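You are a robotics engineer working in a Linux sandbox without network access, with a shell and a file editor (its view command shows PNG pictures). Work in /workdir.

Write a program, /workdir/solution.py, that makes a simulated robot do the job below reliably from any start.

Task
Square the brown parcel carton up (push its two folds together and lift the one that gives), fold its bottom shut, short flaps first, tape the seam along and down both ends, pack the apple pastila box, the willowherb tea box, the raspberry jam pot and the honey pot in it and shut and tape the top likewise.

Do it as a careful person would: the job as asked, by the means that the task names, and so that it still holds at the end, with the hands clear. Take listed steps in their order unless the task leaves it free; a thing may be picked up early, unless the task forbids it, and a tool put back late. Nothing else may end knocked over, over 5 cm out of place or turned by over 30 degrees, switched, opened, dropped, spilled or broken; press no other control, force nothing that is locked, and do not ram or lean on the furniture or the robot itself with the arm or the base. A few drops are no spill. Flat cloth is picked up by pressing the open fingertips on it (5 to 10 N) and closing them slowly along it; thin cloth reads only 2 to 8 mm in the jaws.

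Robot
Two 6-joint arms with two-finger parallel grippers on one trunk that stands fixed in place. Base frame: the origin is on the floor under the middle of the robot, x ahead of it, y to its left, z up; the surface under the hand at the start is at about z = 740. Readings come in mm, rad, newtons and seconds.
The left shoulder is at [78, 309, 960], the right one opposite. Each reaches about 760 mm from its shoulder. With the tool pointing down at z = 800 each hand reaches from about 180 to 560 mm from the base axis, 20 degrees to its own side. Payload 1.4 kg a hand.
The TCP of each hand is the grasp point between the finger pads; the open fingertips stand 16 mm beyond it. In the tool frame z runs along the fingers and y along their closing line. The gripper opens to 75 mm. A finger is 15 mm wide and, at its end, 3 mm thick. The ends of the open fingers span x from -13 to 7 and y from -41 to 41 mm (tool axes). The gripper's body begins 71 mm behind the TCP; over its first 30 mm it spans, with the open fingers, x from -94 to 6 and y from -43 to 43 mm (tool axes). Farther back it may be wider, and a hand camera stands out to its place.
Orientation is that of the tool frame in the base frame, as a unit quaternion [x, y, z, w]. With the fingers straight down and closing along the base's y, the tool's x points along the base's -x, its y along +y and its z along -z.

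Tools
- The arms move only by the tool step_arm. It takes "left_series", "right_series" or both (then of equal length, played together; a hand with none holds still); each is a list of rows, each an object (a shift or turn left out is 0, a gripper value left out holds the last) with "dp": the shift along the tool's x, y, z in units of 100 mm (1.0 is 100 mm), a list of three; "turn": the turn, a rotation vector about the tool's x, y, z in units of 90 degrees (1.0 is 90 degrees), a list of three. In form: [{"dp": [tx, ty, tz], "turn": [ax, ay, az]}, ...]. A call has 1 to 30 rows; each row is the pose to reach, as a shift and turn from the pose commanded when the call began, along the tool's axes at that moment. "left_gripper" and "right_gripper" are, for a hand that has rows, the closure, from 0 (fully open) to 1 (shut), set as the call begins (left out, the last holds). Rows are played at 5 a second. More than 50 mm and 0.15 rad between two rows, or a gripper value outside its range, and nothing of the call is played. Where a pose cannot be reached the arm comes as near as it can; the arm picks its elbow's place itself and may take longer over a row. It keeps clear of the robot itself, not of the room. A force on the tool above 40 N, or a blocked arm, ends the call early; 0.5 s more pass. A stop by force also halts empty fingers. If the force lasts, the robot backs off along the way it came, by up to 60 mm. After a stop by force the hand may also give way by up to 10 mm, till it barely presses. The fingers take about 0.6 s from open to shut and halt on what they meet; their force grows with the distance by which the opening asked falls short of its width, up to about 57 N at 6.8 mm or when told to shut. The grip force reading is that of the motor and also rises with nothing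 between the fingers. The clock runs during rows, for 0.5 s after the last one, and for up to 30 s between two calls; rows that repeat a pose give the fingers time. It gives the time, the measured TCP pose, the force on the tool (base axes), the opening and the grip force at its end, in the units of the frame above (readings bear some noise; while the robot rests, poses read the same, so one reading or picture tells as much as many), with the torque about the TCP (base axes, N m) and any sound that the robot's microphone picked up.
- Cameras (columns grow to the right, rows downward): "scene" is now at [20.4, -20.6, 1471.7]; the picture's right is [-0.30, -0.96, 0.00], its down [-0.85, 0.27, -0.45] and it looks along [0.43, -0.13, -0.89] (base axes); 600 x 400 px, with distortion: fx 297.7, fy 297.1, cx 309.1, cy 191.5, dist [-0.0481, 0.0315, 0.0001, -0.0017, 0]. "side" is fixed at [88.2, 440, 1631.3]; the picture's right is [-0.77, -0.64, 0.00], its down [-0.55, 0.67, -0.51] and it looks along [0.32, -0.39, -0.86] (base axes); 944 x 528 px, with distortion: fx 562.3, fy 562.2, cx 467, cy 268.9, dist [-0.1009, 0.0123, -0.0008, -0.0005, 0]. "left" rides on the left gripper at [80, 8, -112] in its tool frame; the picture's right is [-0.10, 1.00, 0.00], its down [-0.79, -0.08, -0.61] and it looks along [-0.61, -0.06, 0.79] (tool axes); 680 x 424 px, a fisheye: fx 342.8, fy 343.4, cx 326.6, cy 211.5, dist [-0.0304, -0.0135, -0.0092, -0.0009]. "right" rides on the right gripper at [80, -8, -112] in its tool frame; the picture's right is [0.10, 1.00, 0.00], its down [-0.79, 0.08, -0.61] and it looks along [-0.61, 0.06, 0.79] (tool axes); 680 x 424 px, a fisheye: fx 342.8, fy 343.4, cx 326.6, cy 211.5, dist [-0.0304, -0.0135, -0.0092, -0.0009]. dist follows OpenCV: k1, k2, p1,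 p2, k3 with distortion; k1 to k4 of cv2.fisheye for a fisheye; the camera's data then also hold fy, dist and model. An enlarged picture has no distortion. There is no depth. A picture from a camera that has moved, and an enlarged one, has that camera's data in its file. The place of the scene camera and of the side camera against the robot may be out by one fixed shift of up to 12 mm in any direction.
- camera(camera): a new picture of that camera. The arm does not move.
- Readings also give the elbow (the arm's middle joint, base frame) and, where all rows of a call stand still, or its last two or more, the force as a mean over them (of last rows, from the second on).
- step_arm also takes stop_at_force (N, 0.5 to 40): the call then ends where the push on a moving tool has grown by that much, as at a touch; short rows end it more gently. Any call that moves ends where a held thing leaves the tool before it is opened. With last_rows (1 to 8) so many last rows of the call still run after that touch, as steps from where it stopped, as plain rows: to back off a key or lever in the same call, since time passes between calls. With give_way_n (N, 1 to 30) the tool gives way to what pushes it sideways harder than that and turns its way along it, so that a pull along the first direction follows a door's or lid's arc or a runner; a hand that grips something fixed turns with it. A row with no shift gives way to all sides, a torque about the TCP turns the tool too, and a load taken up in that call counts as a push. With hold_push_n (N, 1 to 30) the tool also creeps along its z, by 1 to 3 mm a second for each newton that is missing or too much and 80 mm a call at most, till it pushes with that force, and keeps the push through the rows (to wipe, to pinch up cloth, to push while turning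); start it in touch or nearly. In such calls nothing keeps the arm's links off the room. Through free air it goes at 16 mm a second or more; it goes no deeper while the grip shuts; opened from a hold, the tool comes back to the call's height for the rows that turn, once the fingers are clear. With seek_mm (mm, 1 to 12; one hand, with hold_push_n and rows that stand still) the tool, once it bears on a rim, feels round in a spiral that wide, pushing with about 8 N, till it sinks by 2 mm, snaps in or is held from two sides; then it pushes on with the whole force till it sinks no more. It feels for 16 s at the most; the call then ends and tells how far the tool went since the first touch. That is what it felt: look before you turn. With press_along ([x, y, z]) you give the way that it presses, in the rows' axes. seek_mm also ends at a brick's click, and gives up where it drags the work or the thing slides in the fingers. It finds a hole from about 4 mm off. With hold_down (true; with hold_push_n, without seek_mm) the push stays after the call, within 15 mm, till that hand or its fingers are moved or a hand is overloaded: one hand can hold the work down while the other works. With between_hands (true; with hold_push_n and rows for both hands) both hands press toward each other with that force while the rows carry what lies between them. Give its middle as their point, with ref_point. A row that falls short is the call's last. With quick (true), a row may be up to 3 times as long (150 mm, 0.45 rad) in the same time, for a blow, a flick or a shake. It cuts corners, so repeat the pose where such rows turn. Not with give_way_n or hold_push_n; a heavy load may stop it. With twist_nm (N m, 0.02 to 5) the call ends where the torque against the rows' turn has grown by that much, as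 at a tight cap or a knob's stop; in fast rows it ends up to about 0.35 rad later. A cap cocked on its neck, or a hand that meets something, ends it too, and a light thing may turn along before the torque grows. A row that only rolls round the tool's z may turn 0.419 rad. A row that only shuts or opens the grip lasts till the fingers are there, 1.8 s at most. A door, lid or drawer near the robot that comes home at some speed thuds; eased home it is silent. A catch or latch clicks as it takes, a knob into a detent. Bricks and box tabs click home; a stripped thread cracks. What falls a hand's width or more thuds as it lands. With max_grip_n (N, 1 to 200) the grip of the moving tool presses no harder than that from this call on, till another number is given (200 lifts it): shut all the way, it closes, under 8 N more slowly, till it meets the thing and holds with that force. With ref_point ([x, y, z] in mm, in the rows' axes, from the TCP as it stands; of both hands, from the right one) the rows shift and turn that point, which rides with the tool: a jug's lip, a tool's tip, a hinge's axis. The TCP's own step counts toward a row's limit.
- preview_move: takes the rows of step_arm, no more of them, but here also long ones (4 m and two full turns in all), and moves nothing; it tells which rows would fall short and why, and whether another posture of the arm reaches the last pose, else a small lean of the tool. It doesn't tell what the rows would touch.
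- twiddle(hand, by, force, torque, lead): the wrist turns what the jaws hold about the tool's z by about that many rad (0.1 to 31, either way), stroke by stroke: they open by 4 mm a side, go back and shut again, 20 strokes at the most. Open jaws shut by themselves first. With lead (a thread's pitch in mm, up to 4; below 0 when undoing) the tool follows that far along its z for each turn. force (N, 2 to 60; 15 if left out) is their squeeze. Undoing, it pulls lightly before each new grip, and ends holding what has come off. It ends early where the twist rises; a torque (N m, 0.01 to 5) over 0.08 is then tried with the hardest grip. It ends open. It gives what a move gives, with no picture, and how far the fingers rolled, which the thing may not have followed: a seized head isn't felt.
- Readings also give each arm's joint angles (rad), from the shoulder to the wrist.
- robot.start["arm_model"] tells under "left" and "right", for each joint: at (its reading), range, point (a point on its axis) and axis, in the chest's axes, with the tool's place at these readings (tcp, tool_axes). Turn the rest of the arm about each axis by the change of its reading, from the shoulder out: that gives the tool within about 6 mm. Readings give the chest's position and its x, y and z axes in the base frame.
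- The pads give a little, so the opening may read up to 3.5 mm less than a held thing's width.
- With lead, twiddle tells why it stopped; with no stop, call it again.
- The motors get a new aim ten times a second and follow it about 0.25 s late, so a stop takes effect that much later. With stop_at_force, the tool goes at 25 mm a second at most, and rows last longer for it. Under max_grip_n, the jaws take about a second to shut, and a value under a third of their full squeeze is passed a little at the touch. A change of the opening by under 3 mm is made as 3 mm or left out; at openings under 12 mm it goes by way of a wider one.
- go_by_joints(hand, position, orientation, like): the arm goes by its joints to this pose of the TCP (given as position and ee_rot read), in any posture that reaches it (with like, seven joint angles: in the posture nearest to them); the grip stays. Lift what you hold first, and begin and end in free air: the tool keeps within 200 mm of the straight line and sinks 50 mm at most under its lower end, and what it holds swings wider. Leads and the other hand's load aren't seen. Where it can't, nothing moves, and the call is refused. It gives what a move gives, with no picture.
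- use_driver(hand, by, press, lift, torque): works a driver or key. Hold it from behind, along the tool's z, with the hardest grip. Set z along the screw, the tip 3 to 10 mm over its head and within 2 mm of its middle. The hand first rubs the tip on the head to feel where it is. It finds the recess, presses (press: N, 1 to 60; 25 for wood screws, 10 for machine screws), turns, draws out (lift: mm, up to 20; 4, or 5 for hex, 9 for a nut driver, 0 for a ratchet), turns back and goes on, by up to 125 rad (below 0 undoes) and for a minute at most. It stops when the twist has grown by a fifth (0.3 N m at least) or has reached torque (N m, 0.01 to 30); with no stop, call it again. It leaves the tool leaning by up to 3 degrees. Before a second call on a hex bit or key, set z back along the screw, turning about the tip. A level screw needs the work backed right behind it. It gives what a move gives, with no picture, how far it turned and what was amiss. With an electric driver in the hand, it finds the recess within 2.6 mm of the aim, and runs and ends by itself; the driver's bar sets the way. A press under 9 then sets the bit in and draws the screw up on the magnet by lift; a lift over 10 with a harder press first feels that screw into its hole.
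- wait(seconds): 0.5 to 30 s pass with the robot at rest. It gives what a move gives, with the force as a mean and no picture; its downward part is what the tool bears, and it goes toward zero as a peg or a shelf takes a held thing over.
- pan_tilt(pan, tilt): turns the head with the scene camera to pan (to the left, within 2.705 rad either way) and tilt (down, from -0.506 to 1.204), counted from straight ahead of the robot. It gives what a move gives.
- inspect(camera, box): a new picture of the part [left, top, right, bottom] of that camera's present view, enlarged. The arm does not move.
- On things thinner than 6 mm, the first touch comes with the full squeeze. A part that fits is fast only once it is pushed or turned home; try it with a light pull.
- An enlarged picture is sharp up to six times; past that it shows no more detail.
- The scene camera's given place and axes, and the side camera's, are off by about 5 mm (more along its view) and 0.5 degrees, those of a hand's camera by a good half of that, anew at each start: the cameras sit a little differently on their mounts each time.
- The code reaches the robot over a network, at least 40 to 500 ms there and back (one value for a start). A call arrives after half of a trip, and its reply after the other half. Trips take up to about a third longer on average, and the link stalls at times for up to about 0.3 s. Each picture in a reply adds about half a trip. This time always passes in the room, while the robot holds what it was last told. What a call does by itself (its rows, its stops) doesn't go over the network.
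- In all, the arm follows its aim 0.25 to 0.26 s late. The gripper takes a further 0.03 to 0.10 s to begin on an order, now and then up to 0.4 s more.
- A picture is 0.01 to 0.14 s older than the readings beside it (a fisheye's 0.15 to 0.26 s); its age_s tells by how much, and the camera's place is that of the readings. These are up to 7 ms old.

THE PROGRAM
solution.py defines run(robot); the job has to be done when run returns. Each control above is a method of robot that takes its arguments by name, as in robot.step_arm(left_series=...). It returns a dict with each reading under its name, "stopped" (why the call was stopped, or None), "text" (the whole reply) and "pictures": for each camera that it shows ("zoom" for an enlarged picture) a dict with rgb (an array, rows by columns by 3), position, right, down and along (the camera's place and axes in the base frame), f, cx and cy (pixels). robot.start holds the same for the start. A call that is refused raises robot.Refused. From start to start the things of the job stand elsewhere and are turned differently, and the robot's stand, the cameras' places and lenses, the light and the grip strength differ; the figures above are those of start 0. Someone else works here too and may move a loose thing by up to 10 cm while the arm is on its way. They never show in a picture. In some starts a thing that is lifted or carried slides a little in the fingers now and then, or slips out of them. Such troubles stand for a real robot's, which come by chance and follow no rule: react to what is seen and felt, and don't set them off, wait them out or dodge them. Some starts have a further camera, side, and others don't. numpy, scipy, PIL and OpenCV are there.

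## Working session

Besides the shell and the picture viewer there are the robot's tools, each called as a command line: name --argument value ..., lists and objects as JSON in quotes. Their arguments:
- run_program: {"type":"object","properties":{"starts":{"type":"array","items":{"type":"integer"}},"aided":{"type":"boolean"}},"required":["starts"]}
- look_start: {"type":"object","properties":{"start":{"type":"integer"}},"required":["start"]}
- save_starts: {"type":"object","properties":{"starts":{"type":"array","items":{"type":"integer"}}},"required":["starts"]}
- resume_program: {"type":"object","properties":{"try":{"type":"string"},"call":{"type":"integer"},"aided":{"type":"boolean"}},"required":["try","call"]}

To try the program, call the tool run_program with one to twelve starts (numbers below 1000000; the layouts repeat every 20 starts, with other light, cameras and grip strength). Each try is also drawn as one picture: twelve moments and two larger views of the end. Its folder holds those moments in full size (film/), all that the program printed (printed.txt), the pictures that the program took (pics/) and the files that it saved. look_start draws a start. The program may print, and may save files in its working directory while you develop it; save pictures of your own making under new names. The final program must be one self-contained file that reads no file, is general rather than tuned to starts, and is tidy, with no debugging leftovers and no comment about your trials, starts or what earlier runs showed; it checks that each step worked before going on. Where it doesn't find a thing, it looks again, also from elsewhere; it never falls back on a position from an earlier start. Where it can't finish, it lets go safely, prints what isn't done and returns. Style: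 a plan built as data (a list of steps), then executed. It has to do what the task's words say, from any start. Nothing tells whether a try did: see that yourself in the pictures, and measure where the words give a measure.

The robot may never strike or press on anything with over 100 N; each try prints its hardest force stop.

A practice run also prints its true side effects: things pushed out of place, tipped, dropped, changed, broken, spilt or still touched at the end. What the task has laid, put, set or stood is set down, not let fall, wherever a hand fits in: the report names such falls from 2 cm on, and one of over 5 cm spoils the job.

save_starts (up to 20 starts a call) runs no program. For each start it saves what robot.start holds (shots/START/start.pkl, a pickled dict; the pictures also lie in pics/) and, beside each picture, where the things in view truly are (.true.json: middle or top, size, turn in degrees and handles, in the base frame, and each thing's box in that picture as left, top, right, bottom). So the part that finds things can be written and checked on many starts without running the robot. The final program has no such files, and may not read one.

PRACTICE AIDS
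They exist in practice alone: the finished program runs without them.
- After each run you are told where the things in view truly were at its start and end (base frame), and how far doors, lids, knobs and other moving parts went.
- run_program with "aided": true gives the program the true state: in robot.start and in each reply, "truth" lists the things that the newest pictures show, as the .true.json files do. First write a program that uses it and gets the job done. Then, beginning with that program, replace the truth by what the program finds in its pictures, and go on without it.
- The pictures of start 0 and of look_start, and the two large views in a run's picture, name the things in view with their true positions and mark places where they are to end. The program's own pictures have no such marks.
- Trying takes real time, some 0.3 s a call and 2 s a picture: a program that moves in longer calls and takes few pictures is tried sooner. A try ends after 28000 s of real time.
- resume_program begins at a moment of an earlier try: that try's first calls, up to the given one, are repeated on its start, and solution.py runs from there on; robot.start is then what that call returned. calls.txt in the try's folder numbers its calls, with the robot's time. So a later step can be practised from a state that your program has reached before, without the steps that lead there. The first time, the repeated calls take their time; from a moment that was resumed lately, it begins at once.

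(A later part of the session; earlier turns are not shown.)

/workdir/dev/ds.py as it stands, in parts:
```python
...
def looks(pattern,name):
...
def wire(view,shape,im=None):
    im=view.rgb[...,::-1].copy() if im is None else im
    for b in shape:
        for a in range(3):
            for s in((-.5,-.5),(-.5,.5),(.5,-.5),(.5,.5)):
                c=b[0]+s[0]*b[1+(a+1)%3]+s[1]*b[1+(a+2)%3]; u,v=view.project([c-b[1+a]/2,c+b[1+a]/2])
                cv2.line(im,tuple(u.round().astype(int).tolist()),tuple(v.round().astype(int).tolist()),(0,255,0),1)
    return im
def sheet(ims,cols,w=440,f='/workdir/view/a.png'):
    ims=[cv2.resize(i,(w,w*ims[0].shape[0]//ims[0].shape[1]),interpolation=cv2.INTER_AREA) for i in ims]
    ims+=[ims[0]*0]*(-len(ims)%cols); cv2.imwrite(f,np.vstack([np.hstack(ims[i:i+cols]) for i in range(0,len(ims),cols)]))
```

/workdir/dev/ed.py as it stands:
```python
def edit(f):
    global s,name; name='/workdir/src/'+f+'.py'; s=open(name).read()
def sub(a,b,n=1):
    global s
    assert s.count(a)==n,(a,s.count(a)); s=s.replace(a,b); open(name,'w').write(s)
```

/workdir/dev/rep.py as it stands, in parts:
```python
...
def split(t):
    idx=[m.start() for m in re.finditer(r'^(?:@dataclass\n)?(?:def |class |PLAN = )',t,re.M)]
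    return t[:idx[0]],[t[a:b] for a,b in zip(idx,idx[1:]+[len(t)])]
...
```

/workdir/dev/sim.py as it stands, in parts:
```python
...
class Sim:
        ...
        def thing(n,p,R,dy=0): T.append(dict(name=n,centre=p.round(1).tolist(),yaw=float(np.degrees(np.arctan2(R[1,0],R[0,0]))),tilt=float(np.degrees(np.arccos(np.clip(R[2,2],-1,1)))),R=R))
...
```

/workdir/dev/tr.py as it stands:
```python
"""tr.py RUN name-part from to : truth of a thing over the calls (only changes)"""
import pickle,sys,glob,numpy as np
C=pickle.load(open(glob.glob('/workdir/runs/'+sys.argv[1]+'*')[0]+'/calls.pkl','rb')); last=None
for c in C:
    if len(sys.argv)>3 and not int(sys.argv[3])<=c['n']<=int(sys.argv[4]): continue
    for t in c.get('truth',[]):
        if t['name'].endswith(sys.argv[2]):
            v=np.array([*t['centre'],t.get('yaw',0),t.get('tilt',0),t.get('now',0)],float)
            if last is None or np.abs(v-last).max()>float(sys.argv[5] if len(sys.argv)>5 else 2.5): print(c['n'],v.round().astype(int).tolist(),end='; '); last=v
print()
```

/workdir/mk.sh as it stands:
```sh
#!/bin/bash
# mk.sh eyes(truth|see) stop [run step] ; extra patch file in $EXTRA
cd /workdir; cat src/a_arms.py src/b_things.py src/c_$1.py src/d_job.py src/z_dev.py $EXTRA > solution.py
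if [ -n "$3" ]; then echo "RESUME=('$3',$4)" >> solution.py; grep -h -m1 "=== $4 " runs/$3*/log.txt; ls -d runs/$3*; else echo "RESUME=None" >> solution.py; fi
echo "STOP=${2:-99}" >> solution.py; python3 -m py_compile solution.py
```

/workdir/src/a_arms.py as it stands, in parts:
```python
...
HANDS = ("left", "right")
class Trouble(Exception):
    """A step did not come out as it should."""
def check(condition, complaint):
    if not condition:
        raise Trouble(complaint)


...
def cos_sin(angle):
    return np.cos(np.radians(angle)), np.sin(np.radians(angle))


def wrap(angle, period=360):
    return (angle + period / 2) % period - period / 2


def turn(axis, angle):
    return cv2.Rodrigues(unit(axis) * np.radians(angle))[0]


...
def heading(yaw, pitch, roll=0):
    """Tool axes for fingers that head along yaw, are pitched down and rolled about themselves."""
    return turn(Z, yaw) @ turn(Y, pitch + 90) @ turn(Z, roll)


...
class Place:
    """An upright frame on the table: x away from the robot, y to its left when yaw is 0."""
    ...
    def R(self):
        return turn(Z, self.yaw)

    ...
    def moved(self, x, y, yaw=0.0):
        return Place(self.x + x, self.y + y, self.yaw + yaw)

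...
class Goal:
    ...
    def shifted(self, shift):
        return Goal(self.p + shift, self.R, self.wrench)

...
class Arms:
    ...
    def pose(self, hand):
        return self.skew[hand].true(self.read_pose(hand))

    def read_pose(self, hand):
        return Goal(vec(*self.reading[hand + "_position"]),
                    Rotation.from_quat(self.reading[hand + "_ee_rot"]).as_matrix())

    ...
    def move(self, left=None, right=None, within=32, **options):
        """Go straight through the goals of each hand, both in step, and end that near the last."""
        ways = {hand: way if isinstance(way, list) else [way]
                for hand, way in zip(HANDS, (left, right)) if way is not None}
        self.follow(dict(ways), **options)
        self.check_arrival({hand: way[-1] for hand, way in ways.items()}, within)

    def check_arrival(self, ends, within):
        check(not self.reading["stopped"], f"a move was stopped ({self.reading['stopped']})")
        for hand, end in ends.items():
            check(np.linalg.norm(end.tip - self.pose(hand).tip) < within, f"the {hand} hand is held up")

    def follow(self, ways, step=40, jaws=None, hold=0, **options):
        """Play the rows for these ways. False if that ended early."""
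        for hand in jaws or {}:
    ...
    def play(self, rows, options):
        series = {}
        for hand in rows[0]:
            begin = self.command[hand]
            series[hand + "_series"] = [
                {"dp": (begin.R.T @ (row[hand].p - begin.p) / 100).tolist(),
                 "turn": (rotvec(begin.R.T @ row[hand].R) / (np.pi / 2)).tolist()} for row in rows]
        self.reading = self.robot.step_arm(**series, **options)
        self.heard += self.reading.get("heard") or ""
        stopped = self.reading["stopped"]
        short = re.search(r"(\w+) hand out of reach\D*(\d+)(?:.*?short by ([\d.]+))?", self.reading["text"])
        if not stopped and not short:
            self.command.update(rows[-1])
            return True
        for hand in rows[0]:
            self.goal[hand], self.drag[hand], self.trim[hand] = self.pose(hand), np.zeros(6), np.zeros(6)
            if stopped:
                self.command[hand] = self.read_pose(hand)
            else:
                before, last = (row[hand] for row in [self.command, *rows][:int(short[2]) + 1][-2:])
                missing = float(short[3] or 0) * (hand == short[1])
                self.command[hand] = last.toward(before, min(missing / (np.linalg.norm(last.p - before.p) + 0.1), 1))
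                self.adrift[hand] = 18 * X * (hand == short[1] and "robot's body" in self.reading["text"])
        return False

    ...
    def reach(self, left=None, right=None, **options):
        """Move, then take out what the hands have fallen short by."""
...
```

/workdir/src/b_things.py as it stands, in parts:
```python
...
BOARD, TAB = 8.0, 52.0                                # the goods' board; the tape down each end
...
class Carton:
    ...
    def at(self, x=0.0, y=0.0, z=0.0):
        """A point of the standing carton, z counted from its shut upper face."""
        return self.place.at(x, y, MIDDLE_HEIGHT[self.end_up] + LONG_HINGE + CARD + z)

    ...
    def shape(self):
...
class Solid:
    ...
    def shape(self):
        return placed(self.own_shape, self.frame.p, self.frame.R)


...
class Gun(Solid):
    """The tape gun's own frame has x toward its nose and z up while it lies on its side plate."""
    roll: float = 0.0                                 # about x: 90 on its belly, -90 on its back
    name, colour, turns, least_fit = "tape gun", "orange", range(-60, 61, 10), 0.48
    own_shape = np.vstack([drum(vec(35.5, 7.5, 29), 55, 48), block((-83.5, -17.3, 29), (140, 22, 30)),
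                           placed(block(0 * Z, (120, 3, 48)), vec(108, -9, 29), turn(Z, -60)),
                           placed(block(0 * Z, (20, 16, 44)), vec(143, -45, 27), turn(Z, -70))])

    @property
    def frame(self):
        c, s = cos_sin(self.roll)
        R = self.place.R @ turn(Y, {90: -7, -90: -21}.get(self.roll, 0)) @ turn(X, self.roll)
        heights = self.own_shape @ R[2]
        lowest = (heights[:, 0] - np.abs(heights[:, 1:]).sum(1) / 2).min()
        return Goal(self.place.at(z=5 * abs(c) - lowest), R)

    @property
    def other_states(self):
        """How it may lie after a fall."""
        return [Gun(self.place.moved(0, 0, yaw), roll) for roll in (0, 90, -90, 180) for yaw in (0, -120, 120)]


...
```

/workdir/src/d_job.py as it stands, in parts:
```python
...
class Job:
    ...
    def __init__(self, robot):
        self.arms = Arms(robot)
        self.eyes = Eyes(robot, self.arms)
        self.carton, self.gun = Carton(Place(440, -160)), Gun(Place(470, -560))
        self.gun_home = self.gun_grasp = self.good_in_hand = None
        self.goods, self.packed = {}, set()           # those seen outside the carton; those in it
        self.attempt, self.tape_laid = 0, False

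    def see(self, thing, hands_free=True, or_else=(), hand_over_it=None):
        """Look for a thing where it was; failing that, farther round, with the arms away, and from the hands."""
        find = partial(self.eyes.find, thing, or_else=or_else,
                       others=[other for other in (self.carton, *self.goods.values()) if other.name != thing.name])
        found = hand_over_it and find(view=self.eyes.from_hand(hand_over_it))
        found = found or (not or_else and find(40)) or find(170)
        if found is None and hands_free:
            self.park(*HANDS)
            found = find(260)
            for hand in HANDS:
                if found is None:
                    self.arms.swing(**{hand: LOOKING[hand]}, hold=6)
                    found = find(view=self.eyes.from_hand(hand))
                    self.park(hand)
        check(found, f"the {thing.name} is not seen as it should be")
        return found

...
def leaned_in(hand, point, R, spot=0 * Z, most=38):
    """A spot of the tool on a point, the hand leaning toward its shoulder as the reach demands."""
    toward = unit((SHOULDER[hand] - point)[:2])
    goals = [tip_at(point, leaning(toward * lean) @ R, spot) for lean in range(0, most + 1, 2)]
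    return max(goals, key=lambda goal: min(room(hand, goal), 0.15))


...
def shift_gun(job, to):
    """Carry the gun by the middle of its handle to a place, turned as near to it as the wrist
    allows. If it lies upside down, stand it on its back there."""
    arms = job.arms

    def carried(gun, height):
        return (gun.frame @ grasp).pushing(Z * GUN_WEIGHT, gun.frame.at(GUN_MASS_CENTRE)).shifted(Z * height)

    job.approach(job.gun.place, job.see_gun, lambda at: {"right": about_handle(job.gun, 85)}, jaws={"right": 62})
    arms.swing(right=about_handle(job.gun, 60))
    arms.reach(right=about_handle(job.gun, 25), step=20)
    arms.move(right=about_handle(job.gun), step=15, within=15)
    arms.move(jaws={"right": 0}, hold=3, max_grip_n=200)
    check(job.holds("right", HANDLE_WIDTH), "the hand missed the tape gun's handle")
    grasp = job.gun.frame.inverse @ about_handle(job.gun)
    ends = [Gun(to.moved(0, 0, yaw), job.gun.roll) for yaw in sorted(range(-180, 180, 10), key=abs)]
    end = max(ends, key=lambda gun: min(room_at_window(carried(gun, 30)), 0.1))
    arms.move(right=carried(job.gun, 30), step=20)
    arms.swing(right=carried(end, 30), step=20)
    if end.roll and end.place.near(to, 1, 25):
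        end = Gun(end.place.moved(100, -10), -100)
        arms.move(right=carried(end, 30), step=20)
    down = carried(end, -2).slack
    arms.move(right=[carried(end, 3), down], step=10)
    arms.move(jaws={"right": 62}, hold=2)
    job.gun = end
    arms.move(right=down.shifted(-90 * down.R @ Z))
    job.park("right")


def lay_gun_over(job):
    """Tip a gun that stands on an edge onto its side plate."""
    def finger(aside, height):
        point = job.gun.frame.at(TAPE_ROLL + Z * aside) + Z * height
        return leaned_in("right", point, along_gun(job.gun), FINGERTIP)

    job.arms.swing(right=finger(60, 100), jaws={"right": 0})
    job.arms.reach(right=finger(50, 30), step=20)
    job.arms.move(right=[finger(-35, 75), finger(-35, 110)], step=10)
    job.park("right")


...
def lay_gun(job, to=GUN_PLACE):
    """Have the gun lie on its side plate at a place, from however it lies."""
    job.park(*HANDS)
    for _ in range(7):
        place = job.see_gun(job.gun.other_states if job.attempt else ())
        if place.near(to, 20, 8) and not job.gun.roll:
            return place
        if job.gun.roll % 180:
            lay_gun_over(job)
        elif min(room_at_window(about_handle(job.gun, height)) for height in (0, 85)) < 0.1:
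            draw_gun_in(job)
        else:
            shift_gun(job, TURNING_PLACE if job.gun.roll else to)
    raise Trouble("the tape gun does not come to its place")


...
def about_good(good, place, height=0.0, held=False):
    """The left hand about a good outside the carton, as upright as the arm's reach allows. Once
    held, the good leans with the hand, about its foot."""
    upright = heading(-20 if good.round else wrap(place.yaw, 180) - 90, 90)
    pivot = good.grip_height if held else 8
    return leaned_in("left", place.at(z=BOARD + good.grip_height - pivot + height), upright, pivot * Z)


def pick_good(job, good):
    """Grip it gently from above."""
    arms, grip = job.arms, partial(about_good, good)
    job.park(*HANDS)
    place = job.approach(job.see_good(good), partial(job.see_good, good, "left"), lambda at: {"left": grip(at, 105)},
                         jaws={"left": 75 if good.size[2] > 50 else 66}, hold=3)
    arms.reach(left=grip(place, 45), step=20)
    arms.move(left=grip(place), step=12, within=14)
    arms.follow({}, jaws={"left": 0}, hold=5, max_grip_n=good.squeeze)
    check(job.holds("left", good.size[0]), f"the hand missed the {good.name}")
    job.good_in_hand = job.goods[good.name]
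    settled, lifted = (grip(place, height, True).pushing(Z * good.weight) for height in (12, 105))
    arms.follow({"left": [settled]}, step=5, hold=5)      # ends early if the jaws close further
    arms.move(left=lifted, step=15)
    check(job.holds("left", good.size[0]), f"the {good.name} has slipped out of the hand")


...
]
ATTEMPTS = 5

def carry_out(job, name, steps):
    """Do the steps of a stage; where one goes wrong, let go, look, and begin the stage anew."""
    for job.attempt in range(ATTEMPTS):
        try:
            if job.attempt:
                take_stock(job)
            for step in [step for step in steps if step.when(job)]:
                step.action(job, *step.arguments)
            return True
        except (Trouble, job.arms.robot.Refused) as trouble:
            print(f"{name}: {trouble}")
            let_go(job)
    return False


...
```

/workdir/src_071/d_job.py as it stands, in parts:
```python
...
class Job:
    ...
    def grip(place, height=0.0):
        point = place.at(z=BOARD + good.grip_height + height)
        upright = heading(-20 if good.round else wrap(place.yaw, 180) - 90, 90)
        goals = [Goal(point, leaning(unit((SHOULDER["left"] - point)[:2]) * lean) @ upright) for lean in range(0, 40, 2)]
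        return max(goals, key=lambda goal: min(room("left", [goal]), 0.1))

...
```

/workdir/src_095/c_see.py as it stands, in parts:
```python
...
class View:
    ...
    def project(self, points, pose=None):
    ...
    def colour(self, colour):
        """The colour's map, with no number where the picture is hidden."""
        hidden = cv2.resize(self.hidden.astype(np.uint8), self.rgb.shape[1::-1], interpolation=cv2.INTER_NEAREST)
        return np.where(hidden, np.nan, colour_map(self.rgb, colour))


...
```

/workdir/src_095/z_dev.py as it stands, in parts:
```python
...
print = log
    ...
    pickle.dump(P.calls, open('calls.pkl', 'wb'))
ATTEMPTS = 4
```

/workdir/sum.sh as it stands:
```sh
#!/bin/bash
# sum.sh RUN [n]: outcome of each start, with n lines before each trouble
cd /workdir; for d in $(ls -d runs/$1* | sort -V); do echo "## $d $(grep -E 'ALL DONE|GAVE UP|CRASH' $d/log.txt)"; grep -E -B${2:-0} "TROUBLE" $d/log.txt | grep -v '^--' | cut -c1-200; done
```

View /workdir/view/a.png

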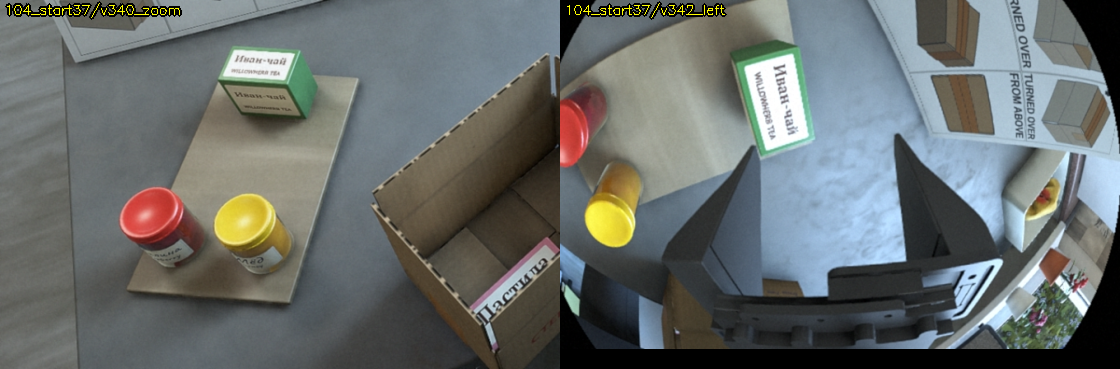

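```bash
cd /workdir && python3 - <<'E'
exec(open('/workdir/dev/ed.py').read())
edit('d_job')
sub('''    """The left hand about a good outside the carton, as upright as the arm's reach allows. Once
    held, the good leans with the hand, about its foot."""
    upright = heading(-20 if good.round else wrap(place.yaw, 180) - 90, 90)
    pivot = good.grip_height if held else 8
    return leaned_in("left", place.at(z=BOARD + good.grip_height - pivot + height), upright, pivot * Z)
''','''    """The left hand about a good outside the carton, as upright as the arm's reach allows. A hand
    that leans comes in aslant; once held, the good leans with it, about its foot."""
    upright = heading(-20 if good.round else wrap(place.yaw, 180) - 90, 90)
    pivot, slant = (good.grip_height, 0) if held else (8, 0.6 * height)
    goal = leaned_in("left", place.at(z=BOARD + good.grip_height - pivot + height), upright, pivot * Z)
    return goal.shifted(-slant * goal.R[:, 2] * (X + Y))
''')
sub("arms.reach(left=grip(place, 45), step=20)","arms.reach(left=grip(place, 58), step=20)")
edit('a_arms')
sub('''        for hand in rows[0]:
            self.goal[hand], self.drag[hand], self.trim[hand] = self.pose(hand), np.zeros(6), np.zeros(6)
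            if stopped:
                self.command[hand] = self.read_pose(hand)
            else:''','''        for hand in HANDS if stopped else rows[0]:
            self.goal[hand], self.drag[hand], self.trim[hand] = self.pose(hand), np.zeros(6), np.zeros(6)
            if stopped:
                self.command[hand] = self.read_pose(hand)
            else:''')
sub('''        for hand, end in ends.items():
            check(np.linalg.norm(end.tip - self.pose(hand).tip) < within, f"the {hand} hand is held up")
''','''        for hand, end in ends.items():
            if np.linalg.norm(end.tip - self.pose(hand).tip) > within:
                self.adrift.setdefault(hand, 0 * X)
                raise Trouble(f"the {hand} hand is held up")
''')
E
for s in 40 42; do echo == $s; sed -n '/TROUBLE shut and tape the top/,$p' runs/104_start$s/log.txt | grep -E "see tape|TROUBLE put|shift_gun:13(0[5]|1[6-9])|lay_gun_over:1332|draw_gun_in:1346" | sed 's/| c(.*t90//' | cut -c1-105 | head -${N:-24}; python3 dev/tr.py 104_start$s 'tape gun' 430 999 12; done
```

```text
== 40
[445] . see tape gun NONE 1.0/0.00 1.0/0.25
[446] . see tape gun NONE 1.0/0.00 1.0/0.29
[447] . see tape gun NONE 1.0/0.00 1.0/0.36
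[449] . see tape gun NONE 1.0/0.21 1.0/0.37
[452] . see tape gun NONE 0.6/0.00 0.8/0.00
TROUBLE put the tape gun back: the tape gun is not seen as it should be
[455] . see tape gun NONE 1.0/0.00 0.9/0.32 1.0/0.00 0.9/0.32
[456] . see tape gun NONE 1.0/0.00 0.9/0.35 1.0/0.00 0.9/0.35
[458] . see tape gun (300,-592,75) err(-5,-20,-2) 1.0/0.25 1.0/0.18 1.0/0.25 1.0/0.18
[463] draw_gun_in:1346 R(403,-498,843) e(-2,-3,-1) F(1,0,-1) o30 
[465] . see tape gun NONE 1.0/0.37 1.0/0.38 1.0/0.36 1.0/0.35
[466] . see tape gun NONE 1.0/0.35 1.0/0.35 1.0/0.39 1.0/0.40
[468] . see tape gun (358,-538,77) err(-2,-17,-1) 1.0/0.84 0.9/0.50 1.0/0.40 1.0/0.28
[471] . see tape gun NONE 0.9/0.35 0.9/0.34
[472] . see tape gun NONE 0.9/0.34 0.9/0.35
[474] . see tape gun NONE 1.0/0.34 1.0/0.33
[476] . see tape gun (358,-538,77) err(-2,-17,-1) 1.0/0.83
[482] shift_gun:1305 R(317,-625,757) e(-2,1,-1) F(-1,-1,3) o22 
[486] shift_gun:1316 R(608,-521,826) e(1,1,6) F(-3,2,3) o22 
[487] shift_gun:1317 R(608,-521,826) e(1,0,6) F(-1,1,1) o62 
[488] shift_gun:1319 R(515,-486,802) e(-8,5,-33) F(1,0,-3) o62 
TROUBLE put the tape gun back: the right hand is held up
[495] . see tape gun (519,-578,-110) err(-38,3,0) 1.0/0.58 1.0/0.59 1.0/0.40 1.0/0.33
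[502] . see tape gun (460,-554,-139) err(-12,-7,0) 1.0/0.13 1.0/0.40 1.0/0.74 1.0/0.75
430 [434, -44, 1024, -5, 92, 0]; 431 [445, -385, 1037, 60, 91, 0]; 432 [417, -548, 826, 92, 123, 0]; 433 [319, -570, 767, 79, 176, 0]; 457 [306, -572, 767, 77, 176, 0]; 462 [360, -520, 773, 77, 175, 0]; 483 [366, -524, 792, 77, 177, 0]; 484 [440, -593, 795, -110, 179, 0]; 485 [562, -613, 830, -111, 100, 0]; 486 [563, -613, 806, -112, 99, 0]; 488 [557, -581, 789, -110, 90, 0]; 500 [472, -547, 769, -139, 0, 0]; 510 [468, -544, 784, -138, 2, 0]; 511 [464, -566, 791, 29, 1, 0]; 512 [464, -566, 769, 29, 0, 0]; 
== 42
[478] . see tape gun NONE 1.0/0.15 1.0/0.27
[479] . see tape gun NONE 1.0/0.20 1.0/0.34
[480] . see tape gun NONE 1.0/0.23 1.0/0.40
[482] . see tape gun NONE 1.0/0.13 1.0/0.26
[485] . see tape gun NONE 0.6/0.19 0.8/0.26
TROUBLE put the tape gun back: the tape gun is not seen as it should be
[488] . see tape gun (506,-562,103) err(27,3,0) 1.0/0.20 1.0/0.35 1.0/0.20 1.0/0.35
[493] . see tape gun (502,-563,105) err(27,3,0) 1.0/0.92 1.0/0.33 1.0/0.34 1.0/0.20
[500] . see tape gun (501,-563,105) err(27,3,0) 1.0/0.92 1.0/0.33 1.0/0.36 1.0/0.23
[506] . see tape gun (496,-564,106) err(27,3,0) 1.0/0.93 1.0/0.33 1.0/0.33 1.0/0.28
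[511] . see tape gun (492,-565,107) err(27,4,-1) 1.0/0.94 1.0/0.29 1.0/0.29 1.0/0.21
[516] . see tape gun (488,-567,109) err(28,4,0) 1.0/0.95 1.0/0.26 1.0/0.30 1.0/0.20
[521] . see tape gun (482,-568,110) err(27,5,-1) 1.0/0.96 1.0/0.31 1.0/0.32 1.0/0.18
TROUBLE put the tape gun back: the tape gun does not come to its place
[527] . see tape gun (478,-569,112) err(27,6,0) 1.0/0.97 1.0/0.35 1.0/0.33 1.0/0.12
[533] . see tape gun (472,-570,113) err(27,7,-1) 1.0/0.96 1.0/0.24 1.0/0.36 1.0/0.14
[538] . see tape gun (467,-572,114) err(27,7,-1) 1.0/0.97 1.0/0.31 1.0/0.32 1.0/0.15
[543] . see tape gun (463,-574,116) err(27,7,-1) 1.0/0.94 1.0/0.29 1.0/0.29 1.0/0.10
[548] . see tape gun (456,-574,119) err(25,10,0) 1.0/0.97 1.0/0.25 1.0/0.33 1.0/0.14
[553] . see tape gun (451,-575,120) err(25,12,0) 1.0/0.95 1.0/0.30 1.0/0.25 1.0/0.13
[559] . see tape gun (446,-578,122) err(24,12,0) 1.0/0.95 1.0/0.29 1.0/0.27 1.0/0.10
TROUBLE put the tape gun back: the tape gun does not come to its place
[565] . see tape gun (441,-581,123) err(24,12,0) 1.0/0.96 1.0/0.27 1.0/0.26 1.0/0.11
[572] . see tape gun (438,-581,125) err(24,14,0) 1.0/0.96 1.0/0.33 1.0/0.25 1.0/0.11
430 [454, -481, 1004, 102, 90, 0]; 438 [447, -354, 931, 87, 90, 0]; 439 [447, -357, 932, 59, 91, 0]; 440 [445, -343, 937, -20, 91, 0]; 441 [443, -342, 977, -61, 91, 0]; 442 [443, -318, 1009, -22, 92, 0]; 443 [441, -315, 999, -83, 90, 0]; 444 [439, -272, 999, -43, 91, 0]; 447 [429, -144, 999, -39, 91, 0]; 449 [408, 99, 918, -86, 91, 0]; 450 [408, 99, 893, -86, 91, 0]; 451 [408, 98, 877, -85, 90, 0]; 456 [420, 80, 868, -86, 90, 0]; 458 [421, 79, 835, -84, 91, 0]; 462 [430, -42, 1032, -59, 90, 0]; 463 [452, -383, 1047, 123, 89, 0]; 464 [465, -479, 1038, 110, 90, 0]; 465 [479, -565, 789, 103, 90, 0]; 509 [465, -569, 789, 108, 90, 0]; 524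 [451, -575, 789, 112, 90, 0]; 541 [436, -581, 789, 117, 90, 0]; 557 [422, -590, 789, 122, 90, 0]; 581 [406, -602, 789, 129, 90, 0]; 601 [491, -529, 769, 116, 0, 0]; 
```

```bash
cd /workdir && grep -A4 -m1 "^\[493\]" runs/104_start42/log.txt | cut -c1-80; cat > /tmp/g.py <<'E'
exec(open('/workdir/dev/ds.py').read())
ims=[]
for tag,v,T,job,l in looks('104_start40','tape gun'):
    if tag.split('/')[1] in('455','465'):
        t=T['red tape gun']; g=Gun(Place(*t['centre'][:2],t['yaw']),180); u,w=v.project(g.place.at(z=29))[0].astype(int)
        for im in (wire(v,g.shape[-3:]),np.dstack([np.nan_to_num(v.colour('orange'),nan=.3)*255]*3).astype(np.uint8)):
            ims.append(cv2.copyMakeBorder(im,200,200,200,200,0)[w+50:w+350,u+20:u+380])
sheet([cv2.resize(i,None,fx=1.2,fy=1.2) for i in ims],2,432)
E
python3 /tmp/g.py
```

```text
[493] . see tape gun (502,-563,105) err(27,3,0) 1.0/0.92 1.0/0.33 1.0/0.34 1.0/0
[494] lay_gun_over:1329 R(405,-548,897) e(-2,3,2) F(-3,3,-1) o0 | c(508,-175,792
[495] lay_gun_over:1330 R(416,-545,826) e(-1,3,1) F(0,0,2) o0 | c(508,-175,792) 
[496] lay_gun_over:1330 R(415,-544,821) e(-2,4,-5) F(-3,2,0) o0 | c(508,-175,792
[497] lay_gun_over:1330 R(418,-548,824) e(1,0,-2) F(-4,1,0) o0 | c(508,-175,792)
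```

View /workdir/view/a.png

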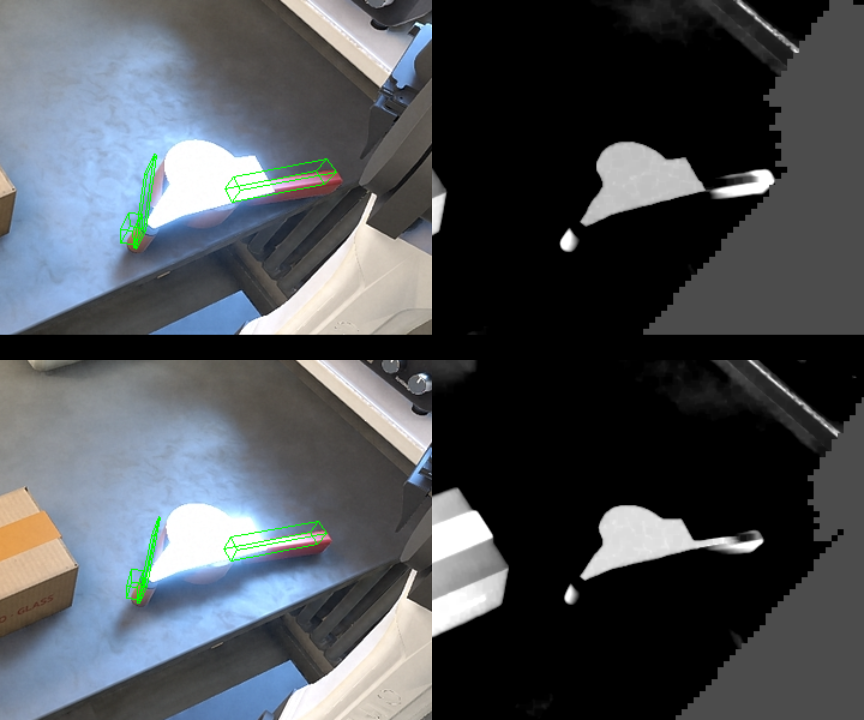

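```bash
cd /workdir && python3 - <<'E'
exec(open('/workdir/dev/ed.py').read())
edit('b_things')
sub('''    roll: float = 0.0                                 # about x: 90 on its belly, -90 on its back
''','''    roll: float = 0.0                                 # about x: 90 on its belly, -90 on its back
    pitch: float = 0.0
''')
sub('''        c, s = cos_sin(self.roll)
        R = self.place.R @ turn(Y, {90: -7, -90: -21}.get(self.roll, 0)) @ turn(X, self.roll)''','''        R = self.place.R @ turn(Y, self.pitch) @ turn(X, self.roll)''')
sub("5 * abs(c) - lowest","5 * abs(R[2, 2]) - lowest")
sub('''        return [Gun(self.place.moved(0, 0, yaw), roll) for roll in (0, 90, -90, 180) for yaw in (0, -120, 120)]''',
'''        rests = ((0, 0), (90, -7), (-90, -21), (-90, 49), (180, 0))
        return [Gun(self.place.moved(0, 0, yaw), *rest) for rest in rests for yaw in (0, -120, 120)]''')
edit('d_job')
sub('''finger(50, 30), step=20)
    job.arms.move(right=[finger(-35, 75), finger(-35, 110)], step=10)''','''finger(50, 20), step=20)
    job.arms.move(right=[finger(-50, 55), finger(-50, 110)], step=10)''')
sub("down.shifted(-90 * down.R @ Z))","down.shifted(-90 * down.R @ Z), within=60)")
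sub("job.gun.other_states if job.attempt else ()","job.gun.other_states if job.troubled else ()")
sub("self.attempt, self.tape_laid = 0, False","self.attempt, self.troubled, self.tape_laid = 0, False, False")
sub('''            print(f"{name}: {trouble}")
''','''            print(f"{name}: {trouble}")
            job.troubled = True
''')
sub('''            for hand in HANDS:
                if found is None:''','''            for hand in HANDS if thing.place.y > -300 else HANDS[::-1]:
                if found is None:''')
sub("ATTEMPTS = 5","ATTEMPTS = 8")
E
sed -i 's/^ATTEMPTS = 4/ATTEMPTS = 6/' src/z_dev.py; ./mk.sh see
```

```text
(no output)
```

run_program --starts '[37,42,43]' --aided true

```text
start 37: the program ran to its end; ended at 1009 s after 471 calls; force stops 0; side effects: none; picture: runs/105_start37/film.png
truly, at the start (base frame, mm): brown parcel carton middle [422.0, -179.0, 742.0], turned -71.0 degrees; apple pastila box middle [528.0, 114.0, 765.0], turned -119.0 degrees; brown parcel carton inside top [380.0, -194.0, 813.0], turned -71.0 degrees; willowherb tea box middle [602.0, 74.0, 783.0], turned -119.0 degrees; raspberry jam pot middle [472.0, 195.0, 785.0], turned -119.0 degrees; honey pot middle [430.0, 118.0, 785.0], turned -119.0 degrees; brown parcel carton left bottom flap middle [334.0, -178.0, 748.0], turned to 0.0 degrees (shut 90.0, open 0.0); brown parcel carton front bottom flap middle [341.0, -208.0, 742.0], turned to 0.0 degrees (shut 90.0, open 0.0); brown parcel carton left wall middle [412.0, -151.0, 748.0], turned to 2.0 degrees (shut 90.0, open 0.0); brown parcel carton back bottom flap middle [387.0, -340.0, 751.0], turned to 0.0 degrees (shut 90.0, open 0.0); brown parcel carton back wall middle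 [468.0, -311.0, 751.0], turned to 178.0 degrees (shut 90.0, open 0.0); brown parcel carton left top flap middle [490.0, -124.0, 748.0], turned to 0.0 degrees (shut 90.0, open 0.0); brown parcel carton front top flap middle [504.0, -151.0, 742.0], turned to 0.0 degrees (shut 90.0, open 0.0); brown parcel carton back top flap middle [550.0, -283.0, 751.0], turned to 0.0 degrees (shut 90.0, open 0.0); red tape gun middle [452.0, -572.0, 769.0], turned -2.0 degrees
truly, at the end (base frame, mm): brown parcel carton middle [512.0, -185.0, 792.0], turned -91.0 degrees; apple pastila box middle [409.0, -138.0, 765.0], turned -91.0 degrees; brown parcel carton inside top [441.0, -183.0, 748.0], turned -91.0 degrees; willowherb tea box middle [475.0, -130.0, 782.0], turned -90.0 degrees; raspberry jam pot middle [403.0, -242.0, 784.0], turned -102.0 degrees; honey pot middle [470.0, -242.0, 784.0], turned 78.0 degrees; radio tuning knob middle [391.0, -803.0, 946.0], turned to 0.0 degrees (shut 0.0, open 270.0); red tape gun middle [454.0, -576.0, 769.0], turned -3.0 degrees; radio middle [490.0, -854.0, 986.0], turned 180.0 degrees; brown parcel carton right wall middle [439.0, -285.0, 792.0], turned to 90.0 degrees (shut 90.0, open 0.0); brown parcel carton right top flap middle [439.0, -249.0, 839.0], turned to 90.0 degrees (shut 90.0, open 0.0)
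truly, parts that move: brown parcel carton left bottom flap turns from 90 (shut) to 0 (open) degrees: 0 at the start, -0.7 to 101.6 on the way, 89.7 at the end; brown parcel carton front bottom flap turns from 90 (shut) to 0 (open) degrees: 0 at the start, -1.7 to 90.3 on the way, 90 at the end; brown parcel carton left wall turns from 90 (shut) to 0 (open) degrees: 2 at the start, 2 to 135 on the way, 90 at the end; brown parcel carton back bottom flap turns from 90 (shut) to 0 (open) degrees: 0 at the start, -3.8 to 90.3 on the way, 90 at the end; brown parcel carton back wall turns from 90 (shut) to 0 (open) degrees: 178 at the start, 45 to 178 on the way, 90 at the end; brown parcel carton left top flap turns from 90 (shut) to 0 (open) degrees: 0 at the start, 0 to 103.3 on the way, 90 at the end; brown parcel carton front top flap turns from 90 (shut) to 0 (open) degrees: 0 at the start, -2.8 to 90.3 on the way, 90.3 at the end; brown parcel carton back top flap turns from 90 (shut) to 0 (open) degrees: 0 at the start, -1.5 to 90.4 on the way, 90.3 at the end

start 42: the program ran to its end; ended at 1042 s after 478 calls; force stops 0; side effects: none; picture: runs/105_start42/film.png
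truly, at the start (base frame, mm): brown parcel carton middle [441.0, -173.0, 742.0], turned -102.0 degrees; apple pastila box middle [530.0, 130.0, 765.0], turned -86.0 degrees; brown parcel carton inside top [398.0, -164.0, 813.0], turned -102.0 degrees; willowherb tea box middle [613.0, 136.0, 783.0], turned -86.0 degrees; raspberry jam pot middle [439.0, 168.0, 785.0], turned -86.0 degrees; honey pot middle [445.0, 80.0, 785.0], turned -86.0 degrees; brown parcel carton left bottom flap middle [367.0, -127.0, 748.0], turned to 0.0 degrees (shut 90.0, open 0.0); brown parcel carton front bottom flap middle [357.0, -155.0, 742.0], turned to 0.0 degrees (shut 90.0, open 0.0); brown parcel carton left wall middle [448.0, -144.0, 748.0], turned to 2.0 degrees (shut 90.0, open 0.0); brown parcel carton back bottom flap middle [328.0, -292.0, 751.0], turned to 0.0 degrees (shut 90.0, open 0.0); brown parcel carton right bottom flap middle [326.0, -323.0, 744.0], turned to -0.0 degrees (shut 90.0, open 0.0); brown parcel carton back wall middle [412.0, -310.0, 751.0], turned to 178.0 degrees (shut 90.0, open 0.0); brown parcel carton left top flap middle [528.0, -161.0, 748.0], turned to 0.0 degrees (shut 90.0, open 0.0); brown parcel carton front top flap middle [526.0, -191.0, 742.0], turned to 0.0 degrees (shut 90.0, open 0.0); brown parcel carton right wall middle [406.0, -340.0, 744.0], turned to 2.0 degrees (shut 90.0, open 0.0); brown parcel carton back top flap middle [497.0, -328.0, 751.0], turned to 0.0 degrees (shut 90.0, open 0.0)
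truly, at the end (base frame, mm): brown parcel carton middle [504.0, -179.0, 792.0], turned -87.0 degrees; apple pastila box middle [396.0, -139.0, 765.0], turned -88.0 degrees; brown parcel carton inside top [432.0, -182.0, 748.0], turned -87.0 degrees; willowherb tea box middle [461.0, -134.0, 782.0], turned -99.0 degrees; raspberry jam pot middle [403.0, -242.0, 784.0], turned -66.0 degrees; honey pot middle [462.0, -237.0, 784.0], turned 120.0 degrees; radio tuning knob middle [392.0, -802.0, 946.0], turned to 0.0 degrees (shut 0.0, open 270.0); radio volume knob middle [438.0, -802.0, 946.0], turned to 0.0 degrees (shut 0.0, open 270.0); red tape gun middle [459.0, -569.0, 769.0], turned -7.0 degrees; radio middle [490.0, -854.0, 986.0], turned -180.0 degrees; brown parcel carton right wall middle [436.0, -284.0, 792.0], turned to 89.8 degrees (shut 90.0, open 0.0); brown parcel carton right top flap middle [435.0, -248.0, 839.0], turned to 90.0 degrees (shut 90.0, open 0.0)
truly, parts that move: brown parcel carton left bottom flap turns from 90 (shut) to 0 (open) degrees: 0 at the start, -0.9 to 105.9 on the way, 89.7 at the end; brown parcel carton front bottom flap turns from 90 (shut) to 0 (open) degrees: 0 at the start, -0.5 to 90.4 on the way, 90 at the end; brown parcel carton left wall turns from 90 (shut) to 0 (open) degrees: 2 at the start, 2 to 135 on the way, 89.8 at the end; brown parcel carton back bottom flap turns from 90 (shut) to 0 (open) degrees: 0 at the start, -2.5 to 90.3 on the way, 90 at the end; brown parcel carton right bottom flap turns from 90 (shut) to 0 (open) degrees: -0 at the start, -0 to 109.8 on the way, 89.7 at the end; brown parcel carton back wall turns from 90 (shut) to 0 (open) degrees: 178 at the start, 45 to 178 on the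 way, 90.2 at the end; brown parcel carton left top flap turns from 90 (shut) to 0 (open) degrees: 0 at the start, -0.2 to 105.1 on the way, 90 at the end; brown parcel carton front top flap turns from 90 (shut) to 0 (open) degrees: 0 at the start, -1.4 to 90.3 on the way, 90.3 at the end

start 43: the program ran to its end; ended at 1044 s after 455 calls; force stops 0; side effects: none; picture: runs/105_start43/film.png
truly, at the start (base frame, mm): brown parcel carton middle [425.0, -174.0, 742.0], turned -101.0 degrees; apple pastila box middle [518.0, 111.0, 765.0], turned -83.0 degrees; brown parcel carton inside top [381.0, -166.0, 813.0], turned -101.0 degrees; willowherb tea box middle [601.0, 121.0, 783.0], turned -83.0 degrees; raspberry jam pot middle [425.0, 144.0, 785.0], turned -83.0 degrees; honey pot middle [436.0, 56.0, 785.0], turned -83.0 degrees; brown parcel carton front bottom flap middle [340.0, -158.0, 742.0], turned to 0.0 degrees (shut 90.0, open 0.0); brown parcel carton left bottom flap middle [349.0, -129.0, 748.0], turned to 0.0 degrees (shut 90.0, open 0.0); brown parcel carton back bottom flap middle [314.0, -296.0, 751.0], turned to 0.0 degrees (shut 90.0, open 0.0); brown parcel carton left wall middle [430.0, -144.0, 748.0], turned to 2.0 degrees (shut 90.0, open 0.0); brown parcel carton back wall middle [399.0, -312.0, 751.0], turned to 178.0 degrees (shut 90.0, open 0.0); brown parcel carton left top flap middle [511.0, -160.0, 748.0], turned to 0.0 degrees (shut 90.0, open 0.0); brown parcel carton front top flap middle [510.0, -190.0, 742.0], turned to 0.0 degrees (shut 90.0, open 0.0); brown parcel carton back top flap middle [484.0, -327.0, 751.0], turned to 0.0 degrees (shut 90.0, open 0.0); brown parcel carton right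 top flap middle [475.0, -356.0, 744.0], turned to -0.0 degrees (shut 90.0, open 0.0); parcel goods board middle [510.0, 110.0, 744.0], turned -83.0 degrees
truly, at the end (base frame, mm): brown parcel carton middle [510.0, -181.0, 792.0], turned -90.0 degrees; apple pastila box middle [403.0, -136.0, 765.0], turned -89.0 degrees; brown parcel carton inside top [438.0, -181.0, 748.0], turned -90.0 degrees; willowherb tea box middle [465.0, -123.0, 782.0], turned -97.0 degrees; raspberry jam pot middle [404.0, -241.0, 784.0], turned -63.0 degrees; honey pot middle [475.0, -237.0, 784.0], turned 125.0 degrees; radio tuning knob middle [391.0, -803.0, 946.0], turned to 0.0 degrees (shut 0.0, open 270.0); radio volume knob middle [438.0, -803.0, 946.0], turned to 0.0 degrees (shut 0.0, open 270.0); red tape gun middle [467.0, -589.0, 769.0], turned -11.0 degrees; radio middle [490.0, -854.0, 986.0], turned 180.0 degrees; brown parcel carton right wall middle [438.0, -283.0, 792.0], turned to 89.9 degrees (shut 90.0, open 0.0); brown parcel carton right top flap middle [438.0, -247.0, 839.0], turned to 90.0 degrees (shut 90.0, open 0.0)
truly, parts that move: brown parcel carton front bottom flap turns from 90 (shut) to 0 (open) degrees: 0 at the start, -1 to 90.3 on the way, 90 at the end; brown parcel carton left bottom flap turns from 90 (shut) to 0 (open) degrees: 0 at the start, -1.5 to 104.8 on the way, 89.7 at the end; brown parcel carton back bottom flap turns from 90 (shut) to 0 (open) degrees: 0 at the start, -4.7 to 90.3 on the way, 90 at the end; brown parcel carton left wall turns from 90 (shut) to 0 (open) degrees: 2 at the start, 2 to 135 on the way, 89.9 at the end; brown parcel carton back wall turns from 90 (shut) to 0 (open) degrees: 178 at the start,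 45 to 178 on the way, 90.1 at the end; brown parcel carton left top flap turns from 90 (shut) to 0 (open) degrees: 0 at the start, 0 to 105.8 on the way, 90 at the end; brown parcel carton front top flap turns from 90 (shut) to 0 (open) degrees: 0 at the start, -3.4 to 90.3 on the way, 90.3 at the end; brown parcel carton back top flap turns from 90 (shut) to 0 (open) degrees: 0 at the start, -0.7 to 90.3 on the way, 90.3 at the end
```

```bash
cd /workdir && ./sum.sh 105 1 | cut -c1-130
```

```text
## runs/105_start37 === 48 @469 ALL DONE t=1003
[253] pick_good:1558 L(532,111,856) e(5,-1,-17) F(1,-1,0) o13 | c(388,-83,792) y23 t90 stopped in row 6 (left hand): the held thin
TROUBLE pack the apple pastila box: a move was stopped (stopped in row 6 (left hand): the held thing left the tool; the commanded 
## runs/105_start42 === 48 @476 ALL DONE t=1035
[394] . held (5,-3,3)(0,-27,0) 0.48/0.04 0.49/0.92 0.48/0.92 0.39/0.50 0.46/0.96
TROUBLE shut and tape the top: the tape gun has slid in the fingers
## runs/105_start43 === 48 @453 ALL DONE t=1040
```

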